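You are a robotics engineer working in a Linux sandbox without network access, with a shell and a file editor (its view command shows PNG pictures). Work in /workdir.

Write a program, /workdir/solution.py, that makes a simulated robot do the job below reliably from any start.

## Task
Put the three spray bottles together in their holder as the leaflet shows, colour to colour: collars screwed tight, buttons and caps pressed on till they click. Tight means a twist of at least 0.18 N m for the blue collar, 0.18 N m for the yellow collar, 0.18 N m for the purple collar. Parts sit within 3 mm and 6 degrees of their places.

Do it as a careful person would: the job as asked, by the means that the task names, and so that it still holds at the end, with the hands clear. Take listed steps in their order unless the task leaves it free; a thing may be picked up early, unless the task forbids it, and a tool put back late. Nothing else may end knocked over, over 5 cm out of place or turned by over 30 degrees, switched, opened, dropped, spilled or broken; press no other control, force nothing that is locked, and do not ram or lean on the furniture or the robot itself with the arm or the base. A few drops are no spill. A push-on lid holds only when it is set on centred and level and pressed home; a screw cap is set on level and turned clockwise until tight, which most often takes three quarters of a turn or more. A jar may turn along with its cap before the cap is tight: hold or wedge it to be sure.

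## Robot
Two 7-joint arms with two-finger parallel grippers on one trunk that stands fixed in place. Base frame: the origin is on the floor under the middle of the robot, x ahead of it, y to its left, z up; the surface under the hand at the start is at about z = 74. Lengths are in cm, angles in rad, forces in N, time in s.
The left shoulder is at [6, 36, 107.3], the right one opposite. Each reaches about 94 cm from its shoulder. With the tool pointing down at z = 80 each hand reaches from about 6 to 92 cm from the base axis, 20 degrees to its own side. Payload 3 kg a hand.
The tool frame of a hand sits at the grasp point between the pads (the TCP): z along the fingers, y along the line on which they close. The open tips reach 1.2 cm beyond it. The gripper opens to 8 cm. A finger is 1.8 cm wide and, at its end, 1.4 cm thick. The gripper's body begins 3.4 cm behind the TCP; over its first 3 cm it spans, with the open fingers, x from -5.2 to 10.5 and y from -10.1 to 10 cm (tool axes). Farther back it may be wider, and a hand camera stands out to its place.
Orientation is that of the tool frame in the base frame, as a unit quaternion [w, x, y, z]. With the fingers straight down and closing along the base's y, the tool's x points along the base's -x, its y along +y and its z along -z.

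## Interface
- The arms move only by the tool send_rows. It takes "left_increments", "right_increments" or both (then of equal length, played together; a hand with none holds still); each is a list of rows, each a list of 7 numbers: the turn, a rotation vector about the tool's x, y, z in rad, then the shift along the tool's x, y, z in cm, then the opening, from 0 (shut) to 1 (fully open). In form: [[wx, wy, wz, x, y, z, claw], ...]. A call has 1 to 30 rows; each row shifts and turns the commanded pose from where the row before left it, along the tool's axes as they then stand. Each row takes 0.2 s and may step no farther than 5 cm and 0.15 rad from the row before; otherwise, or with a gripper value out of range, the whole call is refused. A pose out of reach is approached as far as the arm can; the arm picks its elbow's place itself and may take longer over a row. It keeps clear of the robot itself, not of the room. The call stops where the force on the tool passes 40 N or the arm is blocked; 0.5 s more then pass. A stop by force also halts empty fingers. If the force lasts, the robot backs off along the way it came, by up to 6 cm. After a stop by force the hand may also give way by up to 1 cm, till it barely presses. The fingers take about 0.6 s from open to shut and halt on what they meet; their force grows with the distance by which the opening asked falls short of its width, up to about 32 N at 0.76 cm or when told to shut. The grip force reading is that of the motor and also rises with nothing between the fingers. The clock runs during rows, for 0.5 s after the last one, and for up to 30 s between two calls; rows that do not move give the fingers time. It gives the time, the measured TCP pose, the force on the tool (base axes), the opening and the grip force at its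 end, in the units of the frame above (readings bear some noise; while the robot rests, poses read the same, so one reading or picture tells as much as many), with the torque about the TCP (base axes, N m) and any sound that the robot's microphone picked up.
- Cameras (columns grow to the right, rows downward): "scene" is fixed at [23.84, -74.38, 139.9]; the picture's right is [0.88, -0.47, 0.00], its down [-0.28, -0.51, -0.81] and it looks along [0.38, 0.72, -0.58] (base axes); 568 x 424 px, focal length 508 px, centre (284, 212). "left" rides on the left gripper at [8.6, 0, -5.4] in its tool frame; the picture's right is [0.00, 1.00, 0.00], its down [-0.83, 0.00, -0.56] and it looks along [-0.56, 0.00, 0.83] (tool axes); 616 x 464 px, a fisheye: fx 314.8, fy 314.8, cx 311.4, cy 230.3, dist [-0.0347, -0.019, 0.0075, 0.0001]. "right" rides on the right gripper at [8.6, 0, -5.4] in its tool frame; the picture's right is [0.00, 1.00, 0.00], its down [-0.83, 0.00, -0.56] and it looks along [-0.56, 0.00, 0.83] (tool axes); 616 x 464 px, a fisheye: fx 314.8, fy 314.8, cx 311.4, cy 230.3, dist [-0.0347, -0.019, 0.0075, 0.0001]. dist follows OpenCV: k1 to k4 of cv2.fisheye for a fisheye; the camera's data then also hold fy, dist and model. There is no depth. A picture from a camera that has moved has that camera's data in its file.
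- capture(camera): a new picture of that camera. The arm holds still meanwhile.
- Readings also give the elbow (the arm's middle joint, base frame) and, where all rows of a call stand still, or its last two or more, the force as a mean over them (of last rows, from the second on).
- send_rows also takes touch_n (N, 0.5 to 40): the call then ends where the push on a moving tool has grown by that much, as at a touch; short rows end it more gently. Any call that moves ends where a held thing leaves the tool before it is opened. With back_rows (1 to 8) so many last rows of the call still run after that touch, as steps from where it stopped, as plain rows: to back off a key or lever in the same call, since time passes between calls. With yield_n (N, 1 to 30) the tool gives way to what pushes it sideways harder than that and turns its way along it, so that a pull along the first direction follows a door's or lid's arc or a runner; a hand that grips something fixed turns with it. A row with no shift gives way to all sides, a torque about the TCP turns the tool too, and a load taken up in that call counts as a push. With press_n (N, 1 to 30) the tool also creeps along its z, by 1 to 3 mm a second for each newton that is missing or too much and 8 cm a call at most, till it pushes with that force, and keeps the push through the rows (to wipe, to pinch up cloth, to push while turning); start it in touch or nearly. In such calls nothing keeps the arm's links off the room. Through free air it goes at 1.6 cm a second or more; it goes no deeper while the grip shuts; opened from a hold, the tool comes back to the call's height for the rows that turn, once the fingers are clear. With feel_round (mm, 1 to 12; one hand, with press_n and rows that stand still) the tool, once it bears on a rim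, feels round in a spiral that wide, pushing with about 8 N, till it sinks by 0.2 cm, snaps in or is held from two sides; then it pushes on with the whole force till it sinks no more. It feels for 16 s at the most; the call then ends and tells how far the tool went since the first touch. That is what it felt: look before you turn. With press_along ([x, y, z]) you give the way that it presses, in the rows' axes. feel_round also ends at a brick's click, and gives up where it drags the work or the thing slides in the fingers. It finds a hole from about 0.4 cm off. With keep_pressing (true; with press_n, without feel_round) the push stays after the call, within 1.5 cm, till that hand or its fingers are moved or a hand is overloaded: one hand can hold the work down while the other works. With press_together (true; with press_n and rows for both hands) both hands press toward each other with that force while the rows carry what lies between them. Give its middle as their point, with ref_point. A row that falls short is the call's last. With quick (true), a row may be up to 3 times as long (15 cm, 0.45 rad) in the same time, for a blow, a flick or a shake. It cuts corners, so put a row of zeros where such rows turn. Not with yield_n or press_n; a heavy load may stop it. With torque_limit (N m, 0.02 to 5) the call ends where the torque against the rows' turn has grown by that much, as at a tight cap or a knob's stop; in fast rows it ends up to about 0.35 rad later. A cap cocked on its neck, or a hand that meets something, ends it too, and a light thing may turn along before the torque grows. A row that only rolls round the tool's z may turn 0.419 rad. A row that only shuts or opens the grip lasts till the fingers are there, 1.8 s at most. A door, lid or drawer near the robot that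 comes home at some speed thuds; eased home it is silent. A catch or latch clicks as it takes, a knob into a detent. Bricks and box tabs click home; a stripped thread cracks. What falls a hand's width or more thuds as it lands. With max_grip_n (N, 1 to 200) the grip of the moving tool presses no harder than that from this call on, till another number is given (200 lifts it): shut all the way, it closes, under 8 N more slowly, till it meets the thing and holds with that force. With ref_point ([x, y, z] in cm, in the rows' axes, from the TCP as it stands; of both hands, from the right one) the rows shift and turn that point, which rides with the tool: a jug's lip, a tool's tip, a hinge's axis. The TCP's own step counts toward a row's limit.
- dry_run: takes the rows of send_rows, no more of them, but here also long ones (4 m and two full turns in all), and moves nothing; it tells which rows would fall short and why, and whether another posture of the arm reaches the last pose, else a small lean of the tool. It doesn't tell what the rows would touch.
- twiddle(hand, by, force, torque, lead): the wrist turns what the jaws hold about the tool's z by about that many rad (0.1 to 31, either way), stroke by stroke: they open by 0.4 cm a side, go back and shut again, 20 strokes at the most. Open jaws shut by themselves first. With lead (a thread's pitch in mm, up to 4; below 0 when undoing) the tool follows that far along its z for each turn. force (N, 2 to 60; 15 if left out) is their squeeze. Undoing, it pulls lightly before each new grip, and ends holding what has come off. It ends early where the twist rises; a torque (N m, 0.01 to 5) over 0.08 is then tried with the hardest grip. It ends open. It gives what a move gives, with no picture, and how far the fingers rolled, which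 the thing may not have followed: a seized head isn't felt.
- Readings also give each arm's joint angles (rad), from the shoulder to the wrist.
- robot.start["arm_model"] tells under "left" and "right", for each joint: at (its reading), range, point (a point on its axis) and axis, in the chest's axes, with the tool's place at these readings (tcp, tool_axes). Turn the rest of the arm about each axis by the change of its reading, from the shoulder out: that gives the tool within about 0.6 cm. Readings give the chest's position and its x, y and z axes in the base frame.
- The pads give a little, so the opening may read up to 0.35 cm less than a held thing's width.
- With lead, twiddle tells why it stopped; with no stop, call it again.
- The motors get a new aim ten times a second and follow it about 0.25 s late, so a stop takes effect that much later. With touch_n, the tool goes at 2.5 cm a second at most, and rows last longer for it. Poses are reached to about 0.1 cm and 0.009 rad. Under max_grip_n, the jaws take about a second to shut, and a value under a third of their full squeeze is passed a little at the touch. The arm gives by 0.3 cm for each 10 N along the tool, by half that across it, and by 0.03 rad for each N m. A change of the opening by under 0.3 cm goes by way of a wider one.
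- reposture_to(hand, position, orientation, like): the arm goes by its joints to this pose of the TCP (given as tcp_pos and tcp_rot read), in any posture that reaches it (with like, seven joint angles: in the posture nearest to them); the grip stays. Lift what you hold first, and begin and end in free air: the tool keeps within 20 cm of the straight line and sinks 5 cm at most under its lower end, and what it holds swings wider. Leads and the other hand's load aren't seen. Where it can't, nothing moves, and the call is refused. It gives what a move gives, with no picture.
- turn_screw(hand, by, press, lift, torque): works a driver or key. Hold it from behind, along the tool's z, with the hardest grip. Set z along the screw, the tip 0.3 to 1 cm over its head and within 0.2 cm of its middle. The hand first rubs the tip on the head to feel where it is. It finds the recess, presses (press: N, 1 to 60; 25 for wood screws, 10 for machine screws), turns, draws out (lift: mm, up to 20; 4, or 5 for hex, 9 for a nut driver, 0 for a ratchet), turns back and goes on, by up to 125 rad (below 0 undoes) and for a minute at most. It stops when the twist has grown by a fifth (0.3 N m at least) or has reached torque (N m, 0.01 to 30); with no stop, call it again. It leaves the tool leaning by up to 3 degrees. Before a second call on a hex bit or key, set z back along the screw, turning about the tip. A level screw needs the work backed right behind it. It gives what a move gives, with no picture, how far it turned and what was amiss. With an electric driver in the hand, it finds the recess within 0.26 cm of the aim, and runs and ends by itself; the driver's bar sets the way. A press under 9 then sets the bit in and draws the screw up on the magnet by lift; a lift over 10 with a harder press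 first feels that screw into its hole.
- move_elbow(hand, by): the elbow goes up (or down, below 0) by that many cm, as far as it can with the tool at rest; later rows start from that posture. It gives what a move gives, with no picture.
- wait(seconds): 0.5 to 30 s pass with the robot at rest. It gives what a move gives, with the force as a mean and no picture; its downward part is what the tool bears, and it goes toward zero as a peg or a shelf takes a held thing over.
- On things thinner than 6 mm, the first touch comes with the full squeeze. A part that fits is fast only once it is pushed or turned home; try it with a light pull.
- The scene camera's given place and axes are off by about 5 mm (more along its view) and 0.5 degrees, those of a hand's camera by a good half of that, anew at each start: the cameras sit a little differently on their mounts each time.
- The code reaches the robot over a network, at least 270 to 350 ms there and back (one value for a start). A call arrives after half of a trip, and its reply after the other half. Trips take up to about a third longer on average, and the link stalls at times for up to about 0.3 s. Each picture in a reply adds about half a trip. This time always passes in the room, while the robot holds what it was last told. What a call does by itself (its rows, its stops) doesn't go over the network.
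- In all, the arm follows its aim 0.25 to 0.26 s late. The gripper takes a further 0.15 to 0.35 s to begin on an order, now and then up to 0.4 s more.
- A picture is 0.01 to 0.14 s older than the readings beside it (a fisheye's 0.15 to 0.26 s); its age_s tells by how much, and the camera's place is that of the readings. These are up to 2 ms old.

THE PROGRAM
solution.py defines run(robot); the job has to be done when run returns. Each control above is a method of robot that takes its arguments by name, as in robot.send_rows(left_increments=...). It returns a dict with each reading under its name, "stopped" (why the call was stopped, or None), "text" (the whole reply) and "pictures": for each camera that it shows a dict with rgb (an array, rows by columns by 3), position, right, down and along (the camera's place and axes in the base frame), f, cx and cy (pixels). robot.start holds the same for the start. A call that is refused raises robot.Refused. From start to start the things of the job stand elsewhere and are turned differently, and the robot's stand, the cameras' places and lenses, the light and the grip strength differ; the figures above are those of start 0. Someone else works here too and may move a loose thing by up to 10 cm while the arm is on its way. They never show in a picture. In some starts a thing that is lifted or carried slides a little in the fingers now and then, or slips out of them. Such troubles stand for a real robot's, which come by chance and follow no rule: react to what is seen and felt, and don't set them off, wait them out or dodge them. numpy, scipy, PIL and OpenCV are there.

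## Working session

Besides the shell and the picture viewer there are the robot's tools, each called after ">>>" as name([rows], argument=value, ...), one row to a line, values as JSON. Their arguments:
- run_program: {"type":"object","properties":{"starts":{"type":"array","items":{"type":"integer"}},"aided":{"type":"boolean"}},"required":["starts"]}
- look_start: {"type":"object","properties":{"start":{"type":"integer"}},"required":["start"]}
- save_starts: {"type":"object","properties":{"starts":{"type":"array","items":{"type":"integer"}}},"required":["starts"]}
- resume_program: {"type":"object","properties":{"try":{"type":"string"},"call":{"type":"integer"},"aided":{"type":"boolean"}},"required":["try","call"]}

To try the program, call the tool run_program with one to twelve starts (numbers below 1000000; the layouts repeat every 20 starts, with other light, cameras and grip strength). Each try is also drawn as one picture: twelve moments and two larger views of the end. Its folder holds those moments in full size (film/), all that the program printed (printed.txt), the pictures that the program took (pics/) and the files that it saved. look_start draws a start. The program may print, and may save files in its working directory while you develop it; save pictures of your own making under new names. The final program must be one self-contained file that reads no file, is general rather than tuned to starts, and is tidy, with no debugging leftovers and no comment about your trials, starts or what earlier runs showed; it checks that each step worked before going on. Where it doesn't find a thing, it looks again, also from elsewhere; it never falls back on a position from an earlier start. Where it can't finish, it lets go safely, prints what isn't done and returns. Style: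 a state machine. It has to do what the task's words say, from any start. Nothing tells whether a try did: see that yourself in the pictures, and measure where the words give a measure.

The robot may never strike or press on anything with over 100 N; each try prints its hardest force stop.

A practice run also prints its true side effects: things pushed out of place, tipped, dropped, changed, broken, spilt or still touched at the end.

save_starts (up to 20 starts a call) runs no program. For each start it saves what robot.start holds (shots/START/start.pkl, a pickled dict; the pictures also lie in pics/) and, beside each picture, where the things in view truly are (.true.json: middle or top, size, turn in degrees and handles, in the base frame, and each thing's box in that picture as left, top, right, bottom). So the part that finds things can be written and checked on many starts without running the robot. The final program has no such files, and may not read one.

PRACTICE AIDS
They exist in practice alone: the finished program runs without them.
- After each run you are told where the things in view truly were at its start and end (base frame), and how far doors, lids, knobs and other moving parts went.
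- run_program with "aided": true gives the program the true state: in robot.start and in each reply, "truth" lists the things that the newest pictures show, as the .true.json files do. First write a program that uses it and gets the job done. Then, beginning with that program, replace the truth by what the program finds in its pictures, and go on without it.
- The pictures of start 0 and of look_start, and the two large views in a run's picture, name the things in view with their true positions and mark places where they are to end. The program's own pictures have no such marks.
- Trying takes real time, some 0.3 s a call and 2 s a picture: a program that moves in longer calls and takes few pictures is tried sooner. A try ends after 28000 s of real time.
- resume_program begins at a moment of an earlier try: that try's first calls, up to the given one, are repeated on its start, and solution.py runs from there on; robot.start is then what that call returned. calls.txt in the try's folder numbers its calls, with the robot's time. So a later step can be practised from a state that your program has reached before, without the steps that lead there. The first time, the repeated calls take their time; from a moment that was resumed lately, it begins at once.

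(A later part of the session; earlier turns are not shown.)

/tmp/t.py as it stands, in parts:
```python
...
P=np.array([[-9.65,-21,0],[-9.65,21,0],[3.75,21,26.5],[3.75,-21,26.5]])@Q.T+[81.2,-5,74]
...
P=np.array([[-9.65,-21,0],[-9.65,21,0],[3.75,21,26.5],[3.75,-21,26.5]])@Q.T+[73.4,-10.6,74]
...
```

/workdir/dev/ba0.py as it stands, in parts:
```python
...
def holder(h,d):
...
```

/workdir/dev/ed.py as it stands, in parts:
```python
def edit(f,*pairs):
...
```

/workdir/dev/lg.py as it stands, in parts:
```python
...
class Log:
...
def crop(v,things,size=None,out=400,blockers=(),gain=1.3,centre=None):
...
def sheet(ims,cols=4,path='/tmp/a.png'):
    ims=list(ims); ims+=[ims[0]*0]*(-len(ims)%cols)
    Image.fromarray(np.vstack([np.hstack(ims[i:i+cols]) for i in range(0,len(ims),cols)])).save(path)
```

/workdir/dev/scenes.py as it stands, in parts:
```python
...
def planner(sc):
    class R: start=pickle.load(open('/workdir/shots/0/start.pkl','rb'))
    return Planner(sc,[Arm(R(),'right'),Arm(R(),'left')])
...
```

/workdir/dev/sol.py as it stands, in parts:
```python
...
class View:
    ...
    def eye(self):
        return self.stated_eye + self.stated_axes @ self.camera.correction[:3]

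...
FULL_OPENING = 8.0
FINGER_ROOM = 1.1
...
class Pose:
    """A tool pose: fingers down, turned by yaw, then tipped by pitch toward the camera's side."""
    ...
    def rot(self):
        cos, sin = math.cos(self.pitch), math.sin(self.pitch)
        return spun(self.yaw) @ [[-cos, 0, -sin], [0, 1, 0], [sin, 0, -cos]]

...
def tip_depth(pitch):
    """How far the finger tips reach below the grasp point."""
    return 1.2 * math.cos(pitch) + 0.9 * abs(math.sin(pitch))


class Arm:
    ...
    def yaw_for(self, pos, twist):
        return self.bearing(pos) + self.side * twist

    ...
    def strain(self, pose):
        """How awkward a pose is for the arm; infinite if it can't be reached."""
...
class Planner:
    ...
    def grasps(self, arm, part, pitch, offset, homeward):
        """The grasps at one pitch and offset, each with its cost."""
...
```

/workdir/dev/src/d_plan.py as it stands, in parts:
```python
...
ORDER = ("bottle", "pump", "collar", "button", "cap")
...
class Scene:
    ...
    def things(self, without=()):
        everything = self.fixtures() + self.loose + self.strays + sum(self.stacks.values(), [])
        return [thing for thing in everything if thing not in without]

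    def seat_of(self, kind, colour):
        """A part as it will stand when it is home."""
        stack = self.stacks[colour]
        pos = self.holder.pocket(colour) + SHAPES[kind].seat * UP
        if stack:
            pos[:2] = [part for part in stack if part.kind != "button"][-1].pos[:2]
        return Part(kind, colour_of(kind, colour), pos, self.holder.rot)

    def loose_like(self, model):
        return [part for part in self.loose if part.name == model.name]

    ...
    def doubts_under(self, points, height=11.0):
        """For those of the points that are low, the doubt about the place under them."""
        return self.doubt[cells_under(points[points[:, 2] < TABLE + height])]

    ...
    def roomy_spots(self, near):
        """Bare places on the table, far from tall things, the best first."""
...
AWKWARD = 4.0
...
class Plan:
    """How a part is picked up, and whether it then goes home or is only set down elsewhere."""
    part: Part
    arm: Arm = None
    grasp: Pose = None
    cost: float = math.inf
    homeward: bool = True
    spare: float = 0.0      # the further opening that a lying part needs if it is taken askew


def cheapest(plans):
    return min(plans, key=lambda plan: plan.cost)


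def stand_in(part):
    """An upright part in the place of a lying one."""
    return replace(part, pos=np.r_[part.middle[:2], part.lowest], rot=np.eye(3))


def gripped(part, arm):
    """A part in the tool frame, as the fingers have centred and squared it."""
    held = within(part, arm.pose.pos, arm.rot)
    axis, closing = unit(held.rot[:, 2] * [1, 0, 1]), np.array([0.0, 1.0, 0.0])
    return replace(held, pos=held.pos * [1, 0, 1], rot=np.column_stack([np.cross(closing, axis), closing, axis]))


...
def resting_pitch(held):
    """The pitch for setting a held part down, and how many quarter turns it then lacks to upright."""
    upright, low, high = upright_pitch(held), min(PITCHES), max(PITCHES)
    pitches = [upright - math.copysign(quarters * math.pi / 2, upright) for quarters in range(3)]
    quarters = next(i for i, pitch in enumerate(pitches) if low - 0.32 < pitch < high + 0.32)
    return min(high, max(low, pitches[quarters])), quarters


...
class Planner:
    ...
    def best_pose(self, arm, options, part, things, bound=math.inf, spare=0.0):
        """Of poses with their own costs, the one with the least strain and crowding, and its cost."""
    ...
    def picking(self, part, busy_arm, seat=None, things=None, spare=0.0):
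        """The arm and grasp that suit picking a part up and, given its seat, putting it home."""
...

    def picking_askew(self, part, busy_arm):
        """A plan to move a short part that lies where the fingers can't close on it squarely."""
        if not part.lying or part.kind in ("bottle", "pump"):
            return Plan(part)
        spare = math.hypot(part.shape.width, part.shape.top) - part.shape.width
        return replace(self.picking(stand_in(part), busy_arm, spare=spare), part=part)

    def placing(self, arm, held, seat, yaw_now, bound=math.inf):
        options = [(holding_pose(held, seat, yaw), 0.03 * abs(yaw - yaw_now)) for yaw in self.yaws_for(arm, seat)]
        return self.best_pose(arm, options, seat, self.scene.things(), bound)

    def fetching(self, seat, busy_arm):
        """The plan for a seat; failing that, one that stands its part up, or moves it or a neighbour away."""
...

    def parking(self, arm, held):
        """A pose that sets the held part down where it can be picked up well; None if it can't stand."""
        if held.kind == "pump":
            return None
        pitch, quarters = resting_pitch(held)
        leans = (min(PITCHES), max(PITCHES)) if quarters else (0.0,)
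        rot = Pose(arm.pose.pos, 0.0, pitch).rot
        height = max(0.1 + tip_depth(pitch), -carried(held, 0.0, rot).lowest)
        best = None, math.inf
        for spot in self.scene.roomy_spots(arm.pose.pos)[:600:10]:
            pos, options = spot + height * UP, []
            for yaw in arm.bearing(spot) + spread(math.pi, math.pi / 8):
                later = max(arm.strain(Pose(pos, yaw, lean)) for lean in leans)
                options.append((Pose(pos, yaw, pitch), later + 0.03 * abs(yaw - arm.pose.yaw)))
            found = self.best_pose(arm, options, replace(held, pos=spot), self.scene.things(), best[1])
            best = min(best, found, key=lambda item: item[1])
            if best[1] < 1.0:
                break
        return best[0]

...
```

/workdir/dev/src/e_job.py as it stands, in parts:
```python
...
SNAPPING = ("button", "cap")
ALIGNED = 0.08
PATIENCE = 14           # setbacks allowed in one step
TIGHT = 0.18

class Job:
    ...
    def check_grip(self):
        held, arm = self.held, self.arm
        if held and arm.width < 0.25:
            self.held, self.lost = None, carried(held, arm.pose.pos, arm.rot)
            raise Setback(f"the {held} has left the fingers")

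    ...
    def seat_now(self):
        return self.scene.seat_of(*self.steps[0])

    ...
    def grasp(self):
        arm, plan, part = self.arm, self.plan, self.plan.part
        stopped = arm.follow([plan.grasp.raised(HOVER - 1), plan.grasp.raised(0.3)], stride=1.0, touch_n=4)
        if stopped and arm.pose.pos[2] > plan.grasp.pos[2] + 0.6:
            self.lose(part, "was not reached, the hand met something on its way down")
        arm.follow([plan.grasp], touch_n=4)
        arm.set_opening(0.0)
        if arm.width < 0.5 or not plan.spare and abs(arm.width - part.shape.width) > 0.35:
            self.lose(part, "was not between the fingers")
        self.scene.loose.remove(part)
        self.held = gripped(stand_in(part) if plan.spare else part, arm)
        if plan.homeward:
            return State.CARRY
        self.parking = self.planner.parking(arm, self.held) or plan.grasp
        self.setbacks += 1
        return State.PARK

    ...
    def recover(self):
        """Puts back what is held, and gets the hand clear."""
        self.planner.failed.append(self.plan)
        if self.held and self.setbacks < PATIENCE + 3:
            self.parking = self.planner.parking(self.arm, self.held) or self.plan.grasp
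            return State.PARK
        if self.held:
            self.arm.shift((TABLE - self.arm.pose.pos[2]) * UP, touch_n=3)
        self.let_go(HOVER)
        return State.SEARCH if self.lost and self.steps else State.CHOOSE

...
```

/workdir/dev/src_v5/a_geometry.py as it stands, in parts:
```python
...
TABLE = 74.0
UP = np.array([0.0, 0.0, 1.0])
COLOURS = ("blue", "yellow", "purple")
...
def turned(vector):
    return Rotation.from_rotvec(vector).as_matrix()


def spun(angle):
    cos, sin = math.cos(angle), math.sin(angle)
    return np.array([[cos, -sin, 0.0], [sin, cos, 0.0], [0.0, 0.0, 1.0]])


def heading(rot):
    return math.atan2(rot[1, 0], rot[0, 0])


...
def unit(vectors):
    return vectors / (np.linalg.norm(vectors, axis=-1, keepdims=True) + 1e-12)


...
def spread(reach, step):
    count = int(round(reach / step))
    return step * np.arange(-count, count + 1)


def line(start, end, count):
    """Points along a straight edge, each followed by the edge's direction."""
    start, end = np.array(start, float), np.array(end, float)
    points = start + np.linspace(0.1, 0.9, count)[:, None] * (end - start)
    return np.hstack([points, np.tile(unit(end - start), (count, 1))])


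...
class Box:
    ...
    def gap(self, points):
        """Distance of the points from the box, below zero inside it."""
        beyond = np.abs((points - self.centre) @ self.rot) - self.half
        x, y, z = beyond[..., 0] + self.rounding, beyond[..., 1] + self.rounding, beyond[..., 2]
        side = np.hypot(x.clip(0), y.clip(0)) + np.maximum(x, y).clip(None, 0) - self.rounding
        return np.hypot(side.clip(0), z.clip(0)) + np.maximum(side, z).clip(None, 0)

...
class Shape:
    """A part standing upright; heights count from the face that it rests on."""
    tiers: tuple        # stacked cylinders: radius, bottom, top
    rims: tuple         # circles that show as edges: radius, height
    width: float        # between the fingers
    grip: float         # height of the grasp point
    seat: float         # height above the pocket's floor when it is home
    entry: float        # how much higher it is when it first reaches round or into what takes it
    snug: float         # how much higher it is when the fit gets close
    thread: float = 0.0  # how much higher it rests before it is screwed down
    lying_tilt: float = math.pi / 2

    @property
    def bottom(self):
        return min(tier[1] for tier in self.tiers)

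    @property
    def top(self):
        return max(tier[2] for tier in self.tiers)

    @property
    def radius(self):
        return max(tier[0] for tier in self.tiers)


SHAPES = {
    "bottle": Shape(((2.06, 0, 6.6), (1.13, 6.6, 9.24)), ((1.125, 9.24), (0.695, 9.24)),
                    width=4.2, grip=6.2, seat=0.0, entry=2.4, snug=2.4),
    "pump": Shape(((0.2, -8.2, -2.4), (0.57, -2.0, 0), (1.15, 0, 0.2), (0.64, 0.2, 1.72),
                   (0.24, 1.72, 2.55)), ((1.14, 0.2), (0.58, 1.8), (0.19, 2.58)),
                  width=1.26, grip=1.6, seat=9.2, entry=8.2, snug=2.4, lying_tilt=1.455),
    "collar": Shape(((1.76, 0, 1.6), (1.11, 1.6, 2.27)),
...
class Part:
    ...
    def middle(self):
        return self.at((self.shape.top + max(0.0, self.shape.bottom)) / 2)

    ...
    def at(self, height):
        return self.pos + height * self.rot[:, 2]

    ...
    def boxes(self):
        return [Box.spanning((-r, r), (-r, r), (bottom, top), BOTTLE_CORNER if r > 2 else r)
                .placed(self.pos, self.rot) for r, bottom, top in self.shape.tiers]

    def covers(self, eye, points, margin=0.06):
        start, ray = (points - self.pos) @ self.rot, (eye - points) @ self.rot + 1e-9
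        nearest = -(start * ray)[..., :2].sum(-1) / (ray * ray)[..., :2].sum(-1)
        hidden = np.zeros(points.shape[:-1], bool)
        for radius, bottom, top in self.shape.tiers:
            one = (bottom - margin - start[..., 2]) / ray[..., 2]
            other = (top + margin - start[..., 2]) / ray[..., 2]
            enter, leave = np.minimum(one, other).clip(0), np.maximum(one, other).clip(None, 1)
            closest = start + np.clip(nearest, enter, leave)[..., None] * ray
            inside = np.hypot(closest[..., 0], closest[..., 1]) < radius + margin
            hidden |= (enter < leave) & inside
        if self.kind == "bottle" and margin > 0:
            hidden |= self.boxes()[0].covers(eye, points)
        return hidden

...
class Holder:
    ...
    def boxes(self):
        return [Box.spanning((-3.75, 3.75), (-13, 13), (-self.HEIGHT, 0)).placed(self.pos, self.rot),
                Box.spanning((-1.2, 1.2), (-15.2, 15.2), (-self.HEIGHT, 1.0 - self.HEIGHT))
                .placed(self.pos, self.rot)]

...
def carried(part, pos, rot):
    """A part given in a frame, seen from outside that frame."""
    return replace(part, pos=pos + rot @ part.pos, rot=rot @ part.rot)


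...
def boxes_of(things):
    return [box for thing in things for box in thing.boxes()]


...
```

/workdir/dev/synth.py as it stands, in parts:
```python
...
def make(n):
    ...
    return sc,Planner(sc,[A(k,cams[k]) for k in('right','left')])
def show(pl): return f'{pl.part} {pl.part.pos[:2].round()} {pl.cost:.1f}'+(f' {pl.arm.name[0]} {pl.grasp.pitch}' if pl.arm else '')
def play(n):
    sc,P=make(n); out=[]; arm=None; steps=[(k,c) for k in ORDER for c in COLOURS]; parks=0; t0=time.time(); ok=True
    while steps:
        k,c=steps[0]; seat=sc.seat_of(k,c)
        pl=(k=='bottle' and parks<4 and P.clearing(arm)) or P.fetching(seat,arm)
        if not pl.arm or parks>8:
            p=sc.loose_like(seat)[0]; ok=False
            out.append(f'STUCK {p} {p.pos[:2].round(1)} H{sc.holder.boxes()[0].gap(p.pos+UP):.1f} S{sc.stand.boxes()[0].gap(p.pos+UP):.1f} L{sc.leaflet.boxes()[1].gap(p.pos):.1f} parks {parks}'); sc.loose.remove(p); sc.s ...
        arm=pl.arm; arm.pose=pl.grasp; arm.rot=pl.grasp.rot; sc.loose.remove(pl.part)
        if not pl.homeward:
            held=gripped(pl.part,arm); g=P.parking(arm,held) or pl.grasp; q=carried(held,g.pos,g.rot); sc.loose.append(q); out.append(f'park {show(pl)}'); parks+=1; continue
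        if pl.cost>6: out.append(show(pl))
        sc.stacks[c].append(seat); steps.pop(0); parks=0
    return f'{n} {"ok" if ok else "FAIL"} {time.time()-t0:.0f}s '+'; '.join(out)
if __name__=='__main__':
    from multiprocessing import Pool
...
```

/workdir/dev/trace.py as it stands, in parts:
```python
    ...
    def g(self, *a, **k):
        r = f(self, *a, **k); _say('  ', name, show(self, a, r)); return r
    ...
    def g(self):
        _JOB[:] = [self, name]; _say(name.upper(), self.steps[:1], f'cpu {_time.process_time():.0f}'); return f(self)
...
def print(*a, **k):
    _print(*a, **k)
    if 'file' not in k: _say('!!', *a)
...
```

```bash
cd /workdir; sed -n 236,300p runs/034_start206/trace.txt | cut -c1-200; cat > /tmp/v.py <<'E'
import sys; sys.path.insert(0,'/workdir/dev')
from lg import *
ims=[]
for run,c in (('034_start206',(53.7,-30,75.4)),('034_start209',(59.4,-14,75))):
    L=Log(run); ids=[i for i,l in enumerate(L.L) if l['tag']=='search' and (l['job']['steps'][0][0]=='pump')][:7]
    for i in ids[:1]+ids[3:6]: ims.append(crop(L[i],[],size=170,centre=c))
sheet(ims)
E
python /tmp/v.py
```

```text
CHOOSE [('pump', 'yellow')] cpu 45
   fetching pump [ 55.16 -49.92  83.7 ] cost 2.90 right yaw 0.06 pitch 0.0 home True at [ 55.16 -49.92  85.3 ]
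APPROACH [('pump', 'yellow')] cpu 46
   r146 t=362.1 n=1 p=[53.75 -3.67 93.2 ] y=0.80 pt=-0.00 w=2.29 f=[ 0.3  0.4 -0.9] mz=0.0 q35=0.1,-0.0
   r147 t=365.9 n=14 p=[ 54.93 -49.85  92.29] y=0.05 pt=0.01 w=2.29 f=[ 0.5 -0.7 -0.3] mz=0.01 q35=-0.3,0.1
   look #40 call 148 TRUE [55.2, -50.0, 80.9] foot 75.5 yaw -87.0 tilt 0
   resight [ 55.15 -49.92  83.7 ] off [-0.01 -0.    0.  ] tilt 0.00 sup [0.86]
GRASP [('pump', 'yellow')] cpu 46
   r149 t=369.9 n=8 p=[ 55.21 -49.89  85.53] y=0.05 pt=-0.00 w=2.29 f=[-0.6  0.   0.1] mz=0.0 q35=-0.2,0.1 touch_n=4
   r150 t=370.9 n=1 p=[ 55.17 -49.89  85.31] y=0.06 pt=0.00 w=2.29 f=[ 0.   0.1 -0.3] mz=0.01 q35=-0.2,0.1 touch_n=4
   r151 t=372.6 n=2 p=[ 55.18 -49.91  85.28] y=0.06 pt=0.00 w=1.18 f=[-0.2 -0.7  0.9] mz=0.05 q35=-0.2,0.1
CARRY [('pump', 'yellow')] cpu 46
   r152 t=375.1 n=8 p=[ 55.04 -49.92  96.25] y=0.06 pt=0.00 w=1.18 f=[0.3 0.5 0.4] mz=0.0 q35=-0.3,0.0
   r153 t=380.3 n=30 p=[ 54.29 -24.55  96.36] y=0.55 pt=0.01 w=0.0 f=[0.4 0.3 0.8] mz=0.01 q35=-0.0,-0.0 heard: thud stopped in row 22 (right hand): the held thing left the tool; the commanded pose is
!! carry: the pump has left the fingers
RECOVER [('pump', 'yellow')] cpu 47
   r154 t=381.7 n=2 p=[ 54.31 -24.67  96.34] y=0.55 pt=0.01 w=1.11 f=[ 0.5  0.9 -0.2] mz=0.01 q35=-0.0,-0.0
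   r155 t=383.3 n=4 p=[ 54.3  -24.72 103.4 ] y=0.55 pt=0.00 w=1.11 f=[-0.2 -1.   0.7] mz=0.01 q35=0.0,-0.0
SEARCH [('pump', 'yellow')] cpu 47
   r156 t=385.3 n=6 p=[ 52.79 -25.24  93.04] y=0.43 pt=0.31 w=7.97 f=[0.1 0.7 0.3] mz=0.0 q35=0.0,-0.1
   MOVED {'name': 'spray pump', 'centre': [53.7, -30.3, 75.4], 'size': [2.3, 2.3, 10.8], 'yaw': -176.0, 'tilt': 77, 'foot_top_z': [72.6, 78.2]} [[54.6, -39.0, 80.9], [54.9, -44.5, 80.9], [55.2, -50.0,
   look #41 call 157 TRUE [53.7, -30.3, 75.4] foot 72.6 yaw -176.0 tilt 77
   r158 t=389.0 n=12 p=[ 54.36 -26.15  93.  ] y=1.63 pt=0.30 w=7.97 f=[-0.6  0.7 -0.3] mz=-0.01 q35=0.1,-0.4
   look #42 call 159 TRUE [53.7, -30.3, 75.4] foot 72.6 yaw -176.0 tilt 77
   r160 t=392.7 n=12 p=[ 55.84 -24.92  93.03] y=2.83 pt=0.30 w=7.97 f=[ 0.1 -0.6  0.4] mz=-0.01 q35=0.1,-0.4
   look #43 call 161 TRUE [53.7, -30.3, 75.4] foot 72.6 yaw -176.0 tilt 77
   seated [ 53.8  -12.06  83.97] 0.07
   fallen pump 3 24.0 [ 53.93 -26.27  76.41] ax [0.08 0.97 0.23] 0.69 | [ 53.93 -26.28  76.42] ax [0.08 0.97 0.23] 0.68 | [ 72.61 -10.62  75.29] ax [-0.01  0.99  0.12] 0.50 |
   r162 t=410.8 n=6 p=[ 58.73 -27.1   87.77] y=3.00 pt=-0.15 w=7.97 f=[0.5 0.4 0. ] mz=0.03 q35=0.1,0.0
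   look #44 call 163 TRUE [53.7, -30.3, 75.4] foot 72.6 yaw -176.0 tilt 77
   r164 t=414.7 n=13 p=[ 54.18 -31.09  87.65] y=1.60 pt=-0.15 w=7.97 f=[0.1 0.3 0.6] mz=-0.01 q35=0.0,0.3
   look #45 call 165 TRUE [53.7, -30.3, 75.4] foot 72.6 yaw -176.0 tilt 77
   r166 t=418.6 n=13 p=[ 49.07 -27.3   87.79] y=0.20 pt=-0.15 w=7.97 f=[-0.7  0.7  0.5] mz=0.01 q35=-0.1,0.0
   look #46 call 167 TRUE [53.7, -30.3, 75.4] foot 72.6 yaw -176.0 tilt 77
   r168 t=420.1 n=1 p=[ 49.08 -27.28  88.55] y=0.20 pt=-0.15 w=7.97 f=[-0.1  0.9 -1.2] mz=-0.03 q35=-0.1,-0.0
   r169 t=423.5 n=13 p=[ 53.06 -24.6   88.6 ] y=-1.10 pt=0.10 w=7.97 f=[-0.8 -0.1 -0.2] mz=0.01 q35=-0.1,0.2
   look #47 call 170 TRUE [53.7, -30.3, 75.4] foot 72.6 yaw -176.0 tilt 77
   fallen pump 4 6.0 [ 53.93 -26.27  76.37] ax [0.07 0.97 0.23] 0.74 | [ 53.7  -29.88  75.29] ax [0.34 0.93 0.12] 0.36 | [ 50.82 -20.27  89.14] ax [-0.43  0.9   0.  ] 0.15 |
CHOOSE [('pump', 'yellow')] cpu 72
   fetching pump [ 54.84 -44.42  83.7 ] cost 2.91 right yaw 0.06 pitch 0.0 home True at [ 54.84 -44.42  85.3 ]
APPROACH [('pump', 'yellow')] cpu 72
   r171 t=435.0 n=1 p=[ 53.08 -24.74  92.32] y=-1.10 pt=0.10 w=7.97 f=[-0.9 -0.9 -0.9] mz=0.01 q35=-0.1,0.2
   r172 t=438.0 n=11 p=[ 54.62 -44.28  92.29] y=0.05 pt=-0.00 w=2.4 f=[ 0.  -1.1  0.2] mz=-0.04 q35=-0.2,0.0
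   look #48 call 173 TRUE [54.9, -44.5, 80.9] foot 75.5 yaw -87.0 tilt 0
   resight [ 54.84 -44.43  83.7 ] off [-0.   -0.01  0.  ] tilt 0.00 sup [0.82]
GRASP [('pump', 'yellow')] cpu 73
   r174 t=442.1 n=8 p=[ 54.96 -44.35  85.69] y=0.06 pt=0.01 w=2.4 f=[ 0.4 -0.1  0.6] mz=0.01 q35=-0.3,0.1 touch_n=4
   r175 t=443.1 n=1 p=[ 54.84 -44.47  85.33] y=0.06 pt=-0.01 w=2.4 f=[-0.1  0.8  0.3] mz=-0.02 q35=-0.3,0.1 touch_n=4
   r176 t=444.7 n=2 p=[ 54.84 -44.47  85.34] y=0.06 pt=-0.01 w=1.2 f=[-0.4 -0.5  0.1] mz=0.01 q35=-0.3,0.1
CARRY [('pump', 'yellow')] cpu 73
   r177 t=447.3 n=8 p=[ 54.84 -44.56  96.18] y=0.06 pt=-0.00 w=1.2 f=[ 0.4 -0.5  0.2] mz=0.04 q35=-0.3,0.0
   r178 t=453.1 n=25 p=[ 53.9  -11.86  95.89] y=0.58 pt=-0.01 w=1.2 f=[0.2 0.1 0.2] mz=0.02 q35=0.1,-0.0
SEAT [('pump', 'yellow')] cpu 73
   look #49 call 179 TRUE [53.9, -11.8, 91.5] foot 86.1 yaw -57.0 tilt 1 DIN [-0.02  0.04 -0.07]
   held [ 53.89 -11.77  94.26] tilt 0.007 off [-0.01  0.07  0.01] sup 0.66
   held [ 53.89 -11.77  94.26] tilt 0.007 off [-0.01  0.07  0.01] sup 0.66
   sight_seat [ 53.81 -11.93  84.  ] err [ -0.08  -0.16 -10.26]
   r180 t=457.8 n=9 p=[ 53.68 -12.02  88.25] y=0.58 pt=-0.01 w=1.2 f=[ 0.2 -0.4 -0.7] mz=0.0 q35=0.1,-0.0 touch_n=4
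   look #50 call 181 TRUE [53.7, -12.0, 83.8] foot 78.4 yaw -57.0 tilt 1 DIN [-0.   -0.02 -0.01]
   held [ 53.68 -11.94  86.62] tilt 0.003 off [0.   0.05 0.01] sup 0.81
   sight_seat [ 53.78 -11.92  84.  ] err [ 0.1   0.02 -2.62]
   r182 t=459.6 n=1 p=[ 53.79 -12.07  88.27] y=0.58 pt=0.00 w=1.2 f=[-0.6 -0.2  0.6] mz=0.01 q35=0.1,-0.0 touch_n=4
   align home 85.63
   r183 t=463.0 n=14 p=[ 53.89 -12.    85.63] y=0.58 pt=-0.00 w=1.2 f=[-0.1  0.6  0.2] mz=0.0 q35=0.1,-0.0 touch_n=3 TOUCH
RELEASE [('pump', 'yellow')] cpu 73
```

View /tmp/a.png

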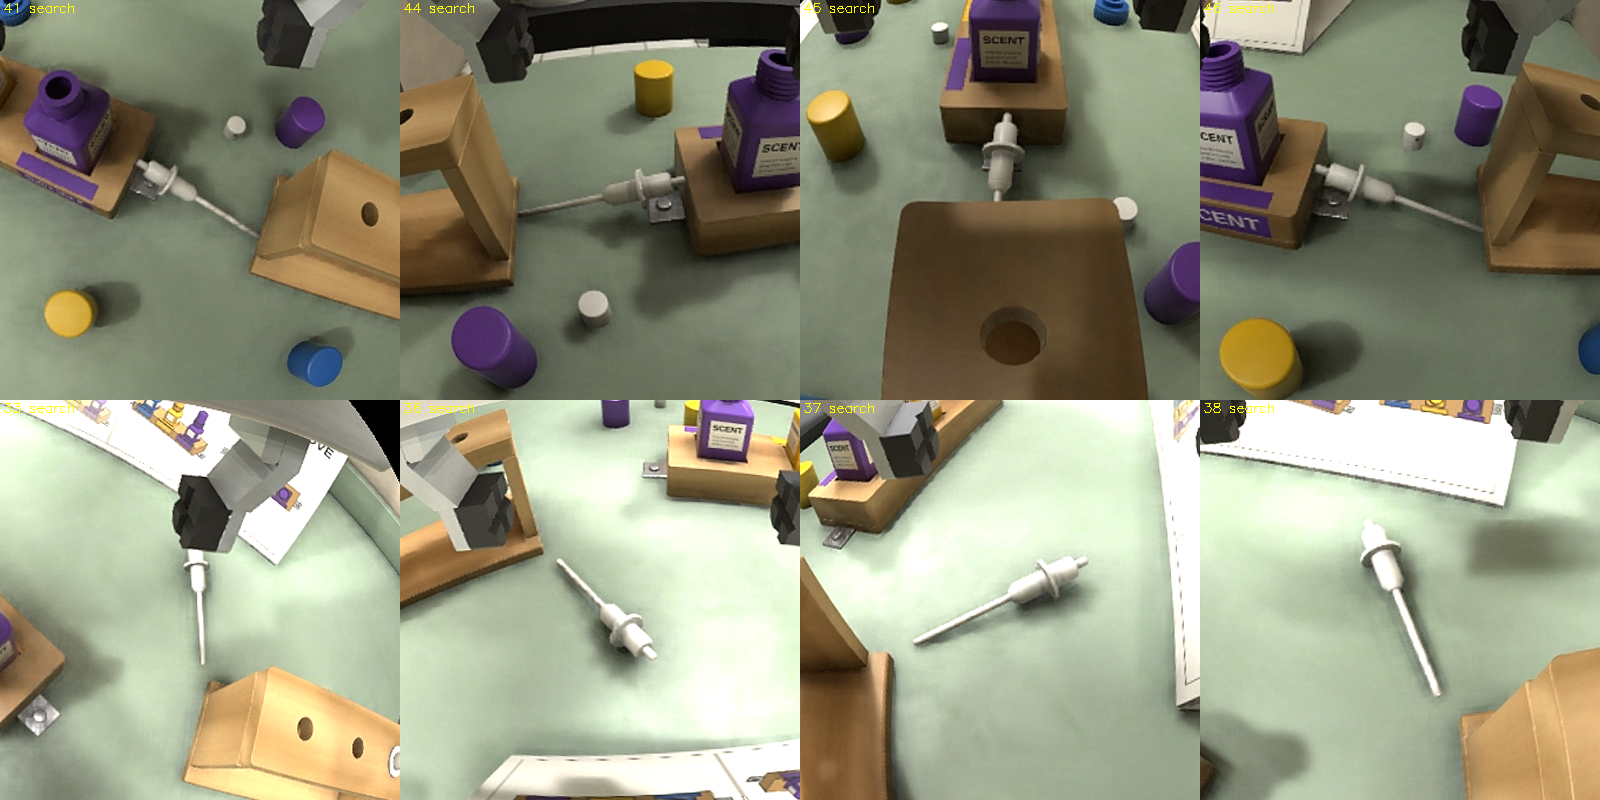

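```bash
cd /workdir; cp -r dev/src dev/src_v6; cat dev/ed.py; cat > /tmp/e.py <<'E'
import sys; sys.path.insert(0,'/workdir/dev')
from ed import edit
edit('a_geometry.py',
 ("    lying_tilt: float = math.pi / 2\n","    lying_tilt: float = math.pi / 2\n    holds: tuple = ()   # where a long part can be taken when it lies, counted from the grasp point\n"),
 ("seat=0.0, entry=2.4, snug=2.4),","seat=0.0, entry=2.4, snug=2.4, holds=(0.0, -2.4, -4.6)),"),
 ("lying_tilt=1.455),","lying_tilt=1.455, holds=(0.0, -2.5)),"))
edit('d_plan.py',
 ("    spare: float = 0.0      # the further opening that a lying part needs if it is taken askew\n",
  "    spare: float = 0.0      # for a part that is taken askew: the further opening that it needs,\n    shut_on: Part = None    # and roughly where it is once the fingers have shut\n"),
 ("def stand_in(part):","def gripped(part, arm):",'''def askew_holds(part):
    """Other ways to take a lying part: a stand-in to aim at, the part once gripped, and the further opening."""
    shape = part.shape
    if not shape.holds:
        upright = replace(part, pos=np.r_[part.middle[:2], part.lowest], rot=np.eye(3))
        yield upright, upright, math.hypot(shape.width, shape.top) - shape.width
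    for along, angle in itertools.product(shape.holds, spread(0.6, 0.3)):
        pivot, turn = part.at(shape.grip + along), spun(angle)
        shut_on = replace(part, pos=pivot + turn @ (part.pos - pivot), rot=turn @ part.rot)
        aim = replace(shut_on, pos=shut_on.pos + along * shut_on.rot[:, 2] * [1, 1, 0])
        yield aim, shut_on, (2 * shape.radius + 1.8 * abs(math.sin(angle))) / math.cos(angle) - shape.width


'''),
 ("    def picking_askew(","    def placing(",'''    def picking_askew(self, part, busy_arm):
        """A plan to move a part that lies where the fingers can't close on it in the usual way."""
        plans = [Plan(part)]
        for aim, shut_on, spare in askew_holds(part) if part.lying else ():
            plan = self.picking(aim, busy_arm, things=self.scene.things(without=[part]), spare=spare)
            plans.append(replace(plan, part=part, cost=plan.cost + 2 * spare, shut_on=shut_on))
        return cheapest(plans)

'''),
 ("    def parking(self, arm, held):","        pitch, quarters = resting_pitch(held)\n        leans",'''    def laying(self, arm, held, seat):
        """A pose that lays a pump down with its head toward the arm, so that it can go home from there."""
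        scene, best = self.scene, (None, math.inf)
        height = max(0.1 + tip_depth(arm.pose.pitch), -carried(held, 0.0, arm.rot).lowest)
        spots = scene.roomy_spots(arm.pose.pos)[:1200:20]
        for spot, twist in itertools.product(spots, spread(math.pi, math.pi / 6)):
            pose = Pose(spot + height * UP, arm.yaw_for(spot, twist), arm.pose.pitch)
            pump = carried(held, pose.pos, pose.rot)
            axis = line(pump.at(pump.shape.bottom - 2), pump.at(pump.shape.top + 2), 12)[:, :3]
            free = min(box.gap(axis).min() for box in boxes_of(scene.things())) > 2.5
            if free and not scene.doubts_under(axis).any() and pump.rot[:, 2] @ unit(arm.shoulder - spot) > 0.6:
                cost = self.best_pose(arm, [(pose, 0.0)], pump, scene.things(), best[1])[1]
                if cost < best[1]:
                    best = min(best, (pose, cost + self.picking(pump, arm, seat).cost), key=lambda item: item[1])
            if best[1] < AWKWARD:
                break
        return best[0]

    def parking(self, arm, held, seat):
        """A pose that sets the held part down where it can be picked up well; None if there is none."""
        if held.kind == "pump":
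            return self.laying(arm, held, seat) if carried(held, 0.0, arm.rot).tilt > 0.8 else None
'''))
edit('e_job.py',
 ("gripped(stand_in(part) if plan.spare else part, arm)","gripped(plan.shut_on or part, arm)"),
 ("not plan.spare and abs","not plan.shut_on and abs"),
 ("self.planner.parking(arm, self.held) or","self.planner.parking(arm, self.held, self.seat_now()) or"),
 ("self.planner.parking(self.arm, self.held) or","self.planner.parking(self.arm, self.held, self.seat_now()) or"))
E
python /tmp/e.py; dev/build.sh trace; sed -i 's/P.parking(arm,held)/P.parking(arm,held,seat)/' dev/synth.py
cat > dev/t_lying.py <<'E'
import sys; sys.path.insert(0,'/workdir/dev')
from synth import *
KIND=sys.argv[3] if len(sys.argv)>3 else 'pump'
def trial(n):
    rng=np.random.default_rng(n); sc,P=make(n%20); kind=KIND
    i=ORDER.index(kind); colour=COLOURS[n//20%3]
    for k,c in [(k,c) for k in ORDER for c in COLOURS][:3*i+COLOURS.index(colour)]:
        s=sc.seat_of(k,c); sc.stacks[c].append(s); sc.loose.remove(sc.loose_like(s)[0])
    seat=sc.seat_of(kind,colour); origin=sc.loose_like(seat)[0].pos; sc.loose=[p for p in sc.loose if p.name!=seat.name]
    while True:
        p=Part(*seat.name,np.zeros(3),spun(rng.uniform(-3.2,3.2))@turned([0,SHAPES[kind].lying_tilt,0]))
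        c=origin+rng.uniform(0,1.1)*(seat.pos-origin)+np.r_[rng.normal(0,6,2),0]
        p.pos=c-p.at((p.shape.top+p.shape.bottom)/2); p.pos[2]+=TABLE-p.lowest
        skin=np.vstack([b.skin(.3) for b in p.boxes()])
        if min(b.gap(skin).min() for b in boxes_of(sc.things()))>0 and p.pos[0]<sc.leaflet.pos[0] and p.pos[0]>sc.front+2: break
    sc.loose.append(p); t=time.time(); out=[]; arm=None; p0=p
    for k in range(7):
        pl=P.fetching(seat,arm)
        if not pl.arm: out.append('STUCK'); break
        if pl.homeward: out.append(f'home {pl.cost:.1f}'); break
        arm=pl.arm; arm.pose=pl.grasp; arm.rot=pl.grasp.rot; sc.loose.remove(pl.part)
        held=gripped(pl.shut_on or pl.part,arm); g=P.parking(arm,held,seat)
        out.append(('askew' if pl.shut_on else 'move' if pl.part.name==seat.name else 'other')+('' if g else '-NOPARK')+f' {pl.cost:.1f}'); g=g or pl.grasp
        q=carried(held,g.pos,g.rot)
        if q.tilt<0.4: q=replace(q,rot=spun(heading(q.rot)))
        q.pos[2]+=TABLE-q.lowest; sc.loose.append(q)
    else: out.append('LOOP')
    return ' '.join(o.split()[0] for o in out),f'{n} at {p0.middle[:2].round()} ax {p0.rot[:2,2].round(1)} H{sc.holder.boxes()[0].gap(p0.middle):.1f} S{sc.stand.boxes()[0].gap(p0.middle):.1f} {out} {time.time()-t:.0f}s',time.time()-t
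if __name__=='__main__':
    from multiprocessing import Pool
    C=Counter(); T=[]
    with Pool(2) as p:
        for h,s,t in p.imap(trial,range(int(sys.argv[1]),int(sys.argv[2]))):
            C[h]+=1; T.append(t)
            if not h.endswith('home') or 'NOPARK' in h or t>25: print(s,flush=True)
    print(C.most_common(),np.mean(T),np.max(T))
E
export OMP_NUM_THREADS=1 OPENBLAS_NUM_THREADS=1; time python dev/t_lying.py 0 120
```

```text
def edit(f,*pairs):
    p='/workdir/dev/'+(f if '/' in f or f=='trace.py' else 'src/'+f); s=open(p).read()
    for pair in pairs:
        if len(pair)==3:
            a,z,b=pair; assert s.count(a)==1,(f,a,s.count(a)); i=s.index(a); j=s.index(z,i+1) if z else len(s); s=s[:i]+b+s[j:]
        else:
            a,b=pair; assert s.count(a)==1,(f,a,s.count(a)); s=s.replace(a,b)
    open(p,'w').write(s)
13 at [ 63. -24.] ax [-0.9 -0.4] H6.5 S1.4 ['STUCK'] 1s
19 at [52. -8.] ax [ 0.3 -0.9] H4.2 S5.6 ['other 0.4', 'STUCK'] 5s
22 at [ 44. -37.] ax [ 0.7 -0.7] H16.6 S3.7 ['other 1.1', 'STUCK'] 2s
23 at [ 54. -31.] ax [-0.5  0.9] H9.1 S2.3 ['other 0.4', 'STUCK'] 1s
24 at [ 67. -29.] ax [0.9 0.4] H10.6 S4.1 ['askew-NOPARK 8.6', 'home 2.5'] 1s
30 at [43.  9.] ax [-0.2  1. ] H2.5 S34.8 ['other 0.4', 'other 4.7', 'STUCK'] 4s
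36 at [56.  3.] ax [0.5 0.8] H8.2 S23.3 ['STUCK'] 1s
39 at [ 64. -24.] ax [-0.3 -1. ] H18.3 S3.7 ['STUCK'] 1s
42 at [ 51. -14.] ax [-0.2  1. ] H3.0 S13.3 ['other 5.7', 'STUCK'] 3s
45 at [ 52. -31.] ax [ 0.8 -0.5] H5.5 S3.5 ['STUCK'] 1s
50 at [ 54. -15.] ax [-0.1 -1. ] H1.5 S9.1 ['other 0.3', 'other 0.1', 'other 0.9', 'STUCK'] 4s
51 at [ 43. -11.] ax [-0.3  1. ] H1.9 S15.5 ['other 0.3', 'STUCK'] 1s
62 at [ 42. -39.] ax [-0.5  0.9] H19.3 S5.4 ['other 1.1', 'STUCK'] 1s
64 at [ 65. -37.] ax [0.3 0.9] H14.3 S2.3 ['STUCK'] 1s
65 at [ 55. -32.] ax [-1.  -0.2] H7.2 S5.0 ['move-NOPARK 11.1', 'move-NOPARK 10.8', 'move-NOPARK 10.8', 'move-NOPARK 10.8', 'move-NOPARK 10.8', 'move-NOPARK 10.8', 'move-NOPARK 10.8', 'LOOP'] 7s
66 at [ 67. -38.] ax [0.5 0.9] H15.7 S9.2 ['other 0.6', 'other 0.0', 'other 0.0', 'other 0.0', 'other 0.0', 'other 0.0', 'other 0.0', 'LOOP'] 5s
70 at [54.  0.] ax [-0.2 -1. ] H1.2 S24.0 ['other 4.7', 'STUCK'] 2s
77 at [ 78. -16.] ax [-0.3  1. ] H15.5 S7.8 ['other 1.2', 'STUCK'] 1s
80 at [ 65. -35.] ax [0. 1.] H14.9 S3.8 ['other 0.7', 'other 0.0', 'other 0.0', 'other 0.0', 'other 0.0', 'other 0.0', 'other 0.0', 'LOOP'] 10s
81 at [ 48. -34.] ax [ 0.1 -1. ] H14.0 S2.9 ['other 0.3', 'STUCK'] 1s
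91 at [42. -9.] ax [ 0.2 -1. ] H3.4 S17.6 ['other 0.3', 'other 0.1', 'STUCK'] 4s
98 at [ 48. -13.] ax [-0.1 -1. ] H3.8 S2.5 ['STUCK'] 1s
99 at [ 54. -11.] ax [ 0.3 -0.9] H6.8 S1.3 ['STUCK'] 8s
103 at [ 49. -25.] ax [-0.4 -0.9] H1.1 S2.5 ['other 0.8', 'STUCK'] 4s
117 at [ 74. -18.] ax [1.  0.1] H12.0 S4.1 ['other 0.3', 'other 1.2', 'other 1.5', 'STUCK'] 11s
119 at [ 41. -19.] ax [-1.   0.1] H3.9 S10.7 ['other 0.3', 'other 0.1', 'other 0.9', 'STUCK'] 10s
[('askew home', 46), ('move home', 29), ('home', 13), ('other STUCK', 10), ('STUCK', 7), ('other askew home', 4), ('other other other STUCK', 3), ('other other STUCK', 2), ('other other other other other other other LOOP', 2), ('askew-NOPARK home', 1), ('other other askew home', 1), ('move-NOPARK move-NOPARK move-NOPARK move-NOPARK move-NOPARK move-NOPARK move-NOPARK LOOP', 1), ('other home', 1)] 2.0378822962443035 11.847861289978027
real	2m19.093s
user	4m2.378s
sys	0m7.418s
```

```bash
cd /workdir; cat > /tmp/e.py <<'E'
import sys; sys.path.insert(0,'/workdir/dev')
from ed import edit
edit('a_geometry.py',("holds=(0.0, -2.5)),","holds=(0.0, -2.5, -5.0, -7.0, -8.6)),"))
edit('d_plan.py',
 ("def askew_holds(part):","def gripped(part, arm):",'''def askew_holds(part):
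    """Other ways to take a lying part: a stand-in to aim at, the part once gripped, and the opening needed."""
    shape, skin = part.shape, part.skin()
    if not shape.holds:
        upright = replace(part, pos=np.r_[part.middle[:2], part.lowest], rot=np.eye(3))
        yield upright, upright, math.hypot(shape.width, shape.top)
    for along, angle in itertools.product(shape.holds, spread(1.2, 0.3)):
        pivot, turn = part.at(shape.grip + along), spun(angle)
        shut_on = replace(part, pos=pivot + turn @ (part.pos - pivot), rot=turn @ part.rot)
        axis = unit(shut_on.rot[:, 2] * [1, 1, 0])
        between = (skin - pivot)[np.abs((skin - pivot) @ axis) < 1.3]
        aim = replace(shut_on, pos=shut_on.pos + along * axis)
        yield aim, shut_on, 2 * np.abs(between @ np.cross(axis, UP)).max()


'''),
 ("    def picking_askew(","    def placing(",'''    def picking_askew(self, part, busy_arm):
        """A plan to move a part that lies where the fingers can't close on it in the usual way."""
        plans, things = [Plan(part)], self.scene.things(without=[part])
        for aim, shut_on, width in askew_holds(part) if part.lying else ():
            free = min(box.gap(shut_on.skin()).min() for box in boxes_of(things)) > -0.8
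            if free and width + FINGER_ROOM < FULL_OPENING:
                plan = self.picking(aim, busy_arm, things=things, spare=width - part.shape.width)
                cost = plan.cost + 0.5 * width + 0.3 * np.linalg.norm(aim.pos - part.pos)
                plans.append(replace(plan, part=part, cost=cost, shut_on=shut_on))
        return cheapest(plans)

'''))
edit('a_geometry.py',("    def covers(self, eye, points, margin=0.06):",'''    def skin(self):
        return np.vstack([box.skin(0.4) for box in self.boxes()])

    def covers(self, eye, points, margin=0.06):'''))
edit('e_job.py',("arm.width < 0.5 or not","arm.width < EMPTY or not"),("arm.width < 0.25:","arm.width < EMPTY:"),
 ("ALIGNED = 0.08\n","ALIGNED = 0.08\nEMPTY = 0.18            # the fingers hold nothing if they are closer than this\n"))
E
python /tmp/e.py; dev/build.sh trace; export OMP_NUM_THREADS=1 OPENBLAS_NUM_THREADS=1; time python dev/t_lying.py 0 120; grep -h -oE " w=0\.[0-9]+ " runs/03*/trace.txt runs/02*/trace.txt | sort | uniq -c
```

```text
19 at [52. -8.] ax [ 0.3 -0.9] H4.2 S5.6 ['other 0.4', 'STUCK'] 19s
23 at [ 54. -31.] ax [-0.5  0.9] H9.1 S2.3 ['other 0.4', 'STUCK'] 10s
24 at [ 67. -29.] ax [0.9 0.4] H10.6 S4.1 ['askew-NOPARK 5.1', 'home 2.5'] 7s
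30 at [43.  9.] ax [-0.2  1. ] H2.5 S34.8 ['other 0.4', 'other 4.7', 'STUCK'] 19s
39 at [ 64. -24.] ax [-0.3 -1. ] H18.3 S3.7 ['STUCK'] 6s
45 at [ 52. -31.] ax [ 0.8 -0.5] H5.5 S3.5 ['STUCK'] 3s
48 at [ 56. -12.] ax [0.6 0.8] H3.9 S9.7 ['askew-NOPARK 7.2', 'askew 9.2', 'home 1.8'] 7s
50 at [ 54. -15.] ax [-0.1 -1. ] H1.5 S9.1 ['other 0.3', 'other 0.1', 'other 0.9', 'STUCK'] 10s
64 at [ 65. -37.] ax [0.3 0.9] H14.3 S2.3 ['STUCK'] 2s
65 at [ 55. -32.] ax [-1.  -0.2] H7.2 S5.0 ['move-NOPARK 11.1', 'move-NOPARK 10.8', 'move-NOPARK 10.8', 'move-NOPARK 10.8', 'move-NOPARK 10.8', 'move-NOPARK 10.8', 'move-NOPARK 10.8', 'LOOP'] 7s
70 at [54.  0.] ax [-0.2 -1. ] H1.2 S24.0 ['other 4.7', 'STUCK'] 4s
98 at [ 48. -13.] ax [-0.1 -1. ] H3.8 S2.5 ['STUCK'] 2s
103 at [ 49. -25.] ax [-0.4 -0.9] H1.1 S2.5 ['other 0.8', 'STUCK'] 5s
109 at [ 48. -13.] ax [1.  0.3] H3.4 S7.7 ['askew-NOPARK 11.5', 'askew-NOPARK 11.2', 'askew-NOPARK 11.2', 'askew-NOPARK 11.2', 'askew-NOPARK 11.2', 'askew-NOPARK 11.2', 'askew-NOPARK 11.2', 'LOOP'] 30s
[('askew home', 63), ('move home', 29), ('home', 13), ('other STUCK', 4), ('STUCK', 4), ('askew-NOPARK home', 1), ('other other STUCK', 1), ('askew-NOPARK askew home', 1), ('other other other STUCK', 1), ('move-NOPARK move-NOPARK move-NOPARK move-NOPARK move-NOPARK move-NOPARK move-NOPARK LOOP', 1), ('askew-NOPARK askew-NOPARK askew-NOPARK askew-NOPARK askew-NOPARK askew-NOPARK askew-NOPARK LOOP', 1), ('other other askew home', 1)] 3.9494852383931476 29.8871169090271
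     32  w=0.0 
      6  w=0.01 
      7  w=0.02 
      6  w=0.03 
      2  w=0.04 
real	4m12.585s
user	7m56.669s
sys	0m7.867s
```

```bash
cd /workdir; cat > /tmp/e.py <<'E'
import sys; sys.path.insert(0,'/workdir/dev')
from ed import edit
edit('d_plan.py',
 ("    def laying(","    def parking(",'''    def laying(self, arm, held, seat):
        """A pose that lays a pump down in the open, at best with its head toward the arm, as it can go home."""
        scene, best = self.scene, (None, math.inf)
        height = max(0.1 + tip_depth(arm.pose.pitch), -carried(held, 0.0, arm.rot).lowest)
        spots = scene.roomy_spots(arm.pose.pos)[:1200:20]
        for spot, twist in itertools.product(spots, spread(math.pi, math.pi / 6)):
            pose = Pose(spot + height * UP, arm.yaw_for(spot, twist), arm.pose.pitch)
            pump = carried(held, pose.pos, pose.rot)
            axis = line(pump.at(pump.shape.bottom - 2), pump.at(pump.shape.top + 2), 12)[:, :3]
            if scene.doubts_under(axis).any() or min(box.gap(axis).min() for box in boxes_of(scene.things())) < 2.5:
                continue
            cost = self.best_pose(arm, [(pose, 0.0)], pump, scene.things(), best[1])[1]
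            handy = cost < best[1] and pump.rot[:, 2] @ unit(arm.shoulder - spot) > 0.6
            cost += min(3 * AWKWARD, self.picking(pump, arm, seat).cost if handy else math.inf)
            best = min(best, (pose, cost), key=lambda item: item[1])
            if best[1] < AWKWARD:
                break
        return best[0]

'''))
E
python /tmp/e.py; dev/build.sh trace; cat dev/drops.py dev/askew.py; export OMP_NUM_THREADS=1 OPENBLAS_NUM_THREADS=1; time python dev/t_lying.py 0 120;  python dev/t_lying.py 0 60 bottle
```

```text
# ---- practice harness: lets parts fall in mid-carry
_carry, _DROPS = Job.carry, {}
_KINDS = ORDER[2:]
def _carry2(self):
    if not _DROPS:
        _DROPS['rng'] = rng = np.random.default_rng(int(abs(self.robot.start['left_tcp_pos'][0]) * 100) + int(self.robot.start['pictures']['scene']['rgb'].sum()) % 1000)
        _DROPS['todo'] = [(kind, COLOURS[rng.integers(3)]) for kind in _KINDS]
    rng, arm = _DROPS['rng'], self.arm
    if self.steps[0] in _DROPS['todo']:
        _DROPS['todo'].remove(self.steps[0]); pump = self.held.kind == 'pump'
        arm.follow([arm.pose.raised(11 if pump else rng.uniform(5, 9))])
        way = unit((self.scene.holder.pos - arm.pose.pos) * [1, 1, 0])
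        if pump: arm.follow([replace(arm.pose, pos=arm.pose.pos + way * rng.uniform(3, 9))])
        else: arm.follow([replace(arm.pose, pitch=rng.choice([0.0, 0.8, 0.9, 1.0]))])
        arm.opening = arm.width + 2; arm.shift(way * 1.0); arm.rest(2); arm.set_opening(0.0)
        _say('INJECTED DROP', self.held); self.check_grip()
    return _carry(self)
Job.carry = _carry2

# ---- practice harness: takes each lying part askew once
_fetch, _ASKEW = Planner.fetching, set()
def _fetch2(self, seat, busy):
    for part in self.scene.loose_like(seat):
        if part.lying and part.name not in _ASKEW:
            plan = self.picking_askew(part, busy)
            if plan.arm:
                _ASKEW.add(part.name); _say('INJECTED ASKEW', _plan(0, 0, plan), part.rot[:, 2]); return plan
    return _fetch(self, seat, busy)
Planner.fetching = _fetch2
19 at [52. -8.] ax [ 0.3 -0.9] H4.2 S5.6 ['other 0.4', 'STUCK'] 8s
23 at [ 54. -31.] ax [-0.5  0.9] H9.1 S2.3 ['other 0.4', 'STUCK'] 3s
30 at [43.  9.] ax [-0.2  1. ] H2.5 S34.8 ['other 0.4', 'other 4.7', 'STUCK'] 9s
39 at [ 64. -24.] ax [-0.3 -1. ] H18.3 S3.7 ['STUCK'] 2s
45 at [ 52. -31.] ax [ 0.8 -0.5] H5.5 S3.5 ['STUCK'] 3s
50 at [ 54. -15.] ax [-0.1 -1. ] H1.5 S9.1 ['other 0.3', 'other 0.1', 'other 0.9', 'STUCK'] 11s
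64 at [ 65. -37.] ax [0.3 0.9] H14.3 S2.3 ['STUCK'] 2s
70 at [54.  0.] ax [-0.2 -1. ] H1.2 S24.0 ['other 4.7', 'STUCK'] 4s
98 at [ 48. -13.] ax [-0.1 -1. ] H3.8 S2.5 ['STUCK'] 2s
103 at [ 49. -25.] ax [-0.4 -0.9] H1.1 S2.5 ['other 0.8', 'STUCK'] 5s
[('askew home', 63), ('move home', 29), ('home', 13), ('other STUCK', 4), ('STUCK', 4), ('askew askew home', 2), ('other other STUCK', 1), ('other other other STUCK', 1), ('move move home', 1), ('askew move home', 1), ('other other askew home', 1)] 2.6263688643773397 10.802885055541992
1 at [55. -5.] ax [1.  0.3] H7.9 S28.0 ['move 8.3', 'move 8.0', 'move 8.0', 'move 8.0', 'move 8.0', 'move 8.0', 'move 8.0', 'LOOP'] 0s
3 at [52. -9.] ax [0.1 1. ] H4.5 S18.3 ['other 0.6', 'STUCK'] 3s
27 at [52. -4.] ax [0.3 1. ] H4.3 S27.6 ['other 0.3', 'other 0.0', 'STUCK'] 4s
39 at [37. -3.] ax [0.1 1. ] H2.8 S17.6 ['other 0.7', 'STUCK'] 2s
40 at [51. -1.] ax [0.1 1. ] H4.4 S33.8 ['other 0.4', 'STUCK'] 2s
[('move home', 22), ('move move home', 20), ('askew home', 6), ('askew move home', 4), ('other STUCK', 3), ('move move move move move move move LOOP', 1), ('askew move move home', 1), ('askew askew home', 1), ('askew move move move home', 1), ('other other STUCK', 1)] 0.6399965723355611 4.266190052032471
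real	2m49.660s
user	5m27.482s
sys	0m5.695s
```

```bash
cd /workdir; cat > /tmp/d.py <<'E'
import sys; sys.argv=['',0,0,'bottle']; sys.path.insert(0,'/workdir/dev')
import t_lying
from t_lying import *
f=Planner.fetching
def g(s,seat,arm):
    r=f(s,seat,arm); p=r.part
    print(p.pos,p.rot[:,2],r.arm.name,r.grasp.yaw,r.grasp.pitch,r.cost)
    for pitch in (-0.5,-0.4,0.65,0.8):
        for pose,c in s.grasps(r.arm,p,pitch,0,False):
            if c==0: print('   ',pitch,round(pose.yaw,2),r.arm.strain(pose),s.best_pose(r.arm,[(pose,0)],p,s.scene.things())[1])
    return r
Planner.fetching=g
print(trial(1))
E
python /tmp/d.py | head -24
```

```text
[51.04 -6.69 76.06] [0.95 0.31 0.  ] right 0.3173996011075807 0.0 8.321361687930395
    -0.5 3.46 0.12287507469046052 inf
    0.8 0.32 1.305599591098425 inf
[ 60.01 -49.08  76.06] [0.51 0.86 0.  ] right 1.038657188004835 0.0 8.04762388980385
    0.8 1.04 0.1601732204142165 inf
[ 60.01 -49.08  76.06] [0.51 0.86 0.  ] right 1.038657188004835 0.0 8.047623889803846
    0.8 1.04 0.1601732204141939 inf
[ 60.01 -49.08  76.06] [0.51 0.86 0.  ] right 1.038657188004835 0.0 8.047623889803846
    0.8 1.04 0.1601732204141939 inf
[ 60.01 -49.08  76.06] [0.51 0.86 0.  ] right 1.038657188004835 0.0 8.047623889803846
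    0.8 1.04 0.1601732204141939 inf
[ 60.01 -49.08  76.06] [0.51 0.86 0.  ] right 1.038657188004835 0.0 8.047623889803846
    0.8 1.04 0.1601732204141939 inf
[ 60.01 -49.08  76.06] [0.51 0.86 0.  ] right 1.038657188004835 0.0 8.047623889803846
    0.8 1.04 0.1601732204141939 inf
('move move move move move move move LOOP', "1 at [55. -5.] ax [1.  0.3] H7.9 S28.0 ['move 8.3', 'move 8.0', 'move 8.0', 'move 8.0', 'move 8.0', 'move 8.0', 'move 8.0', 'LOOP'] 0s", 0.42902350425720215)
```

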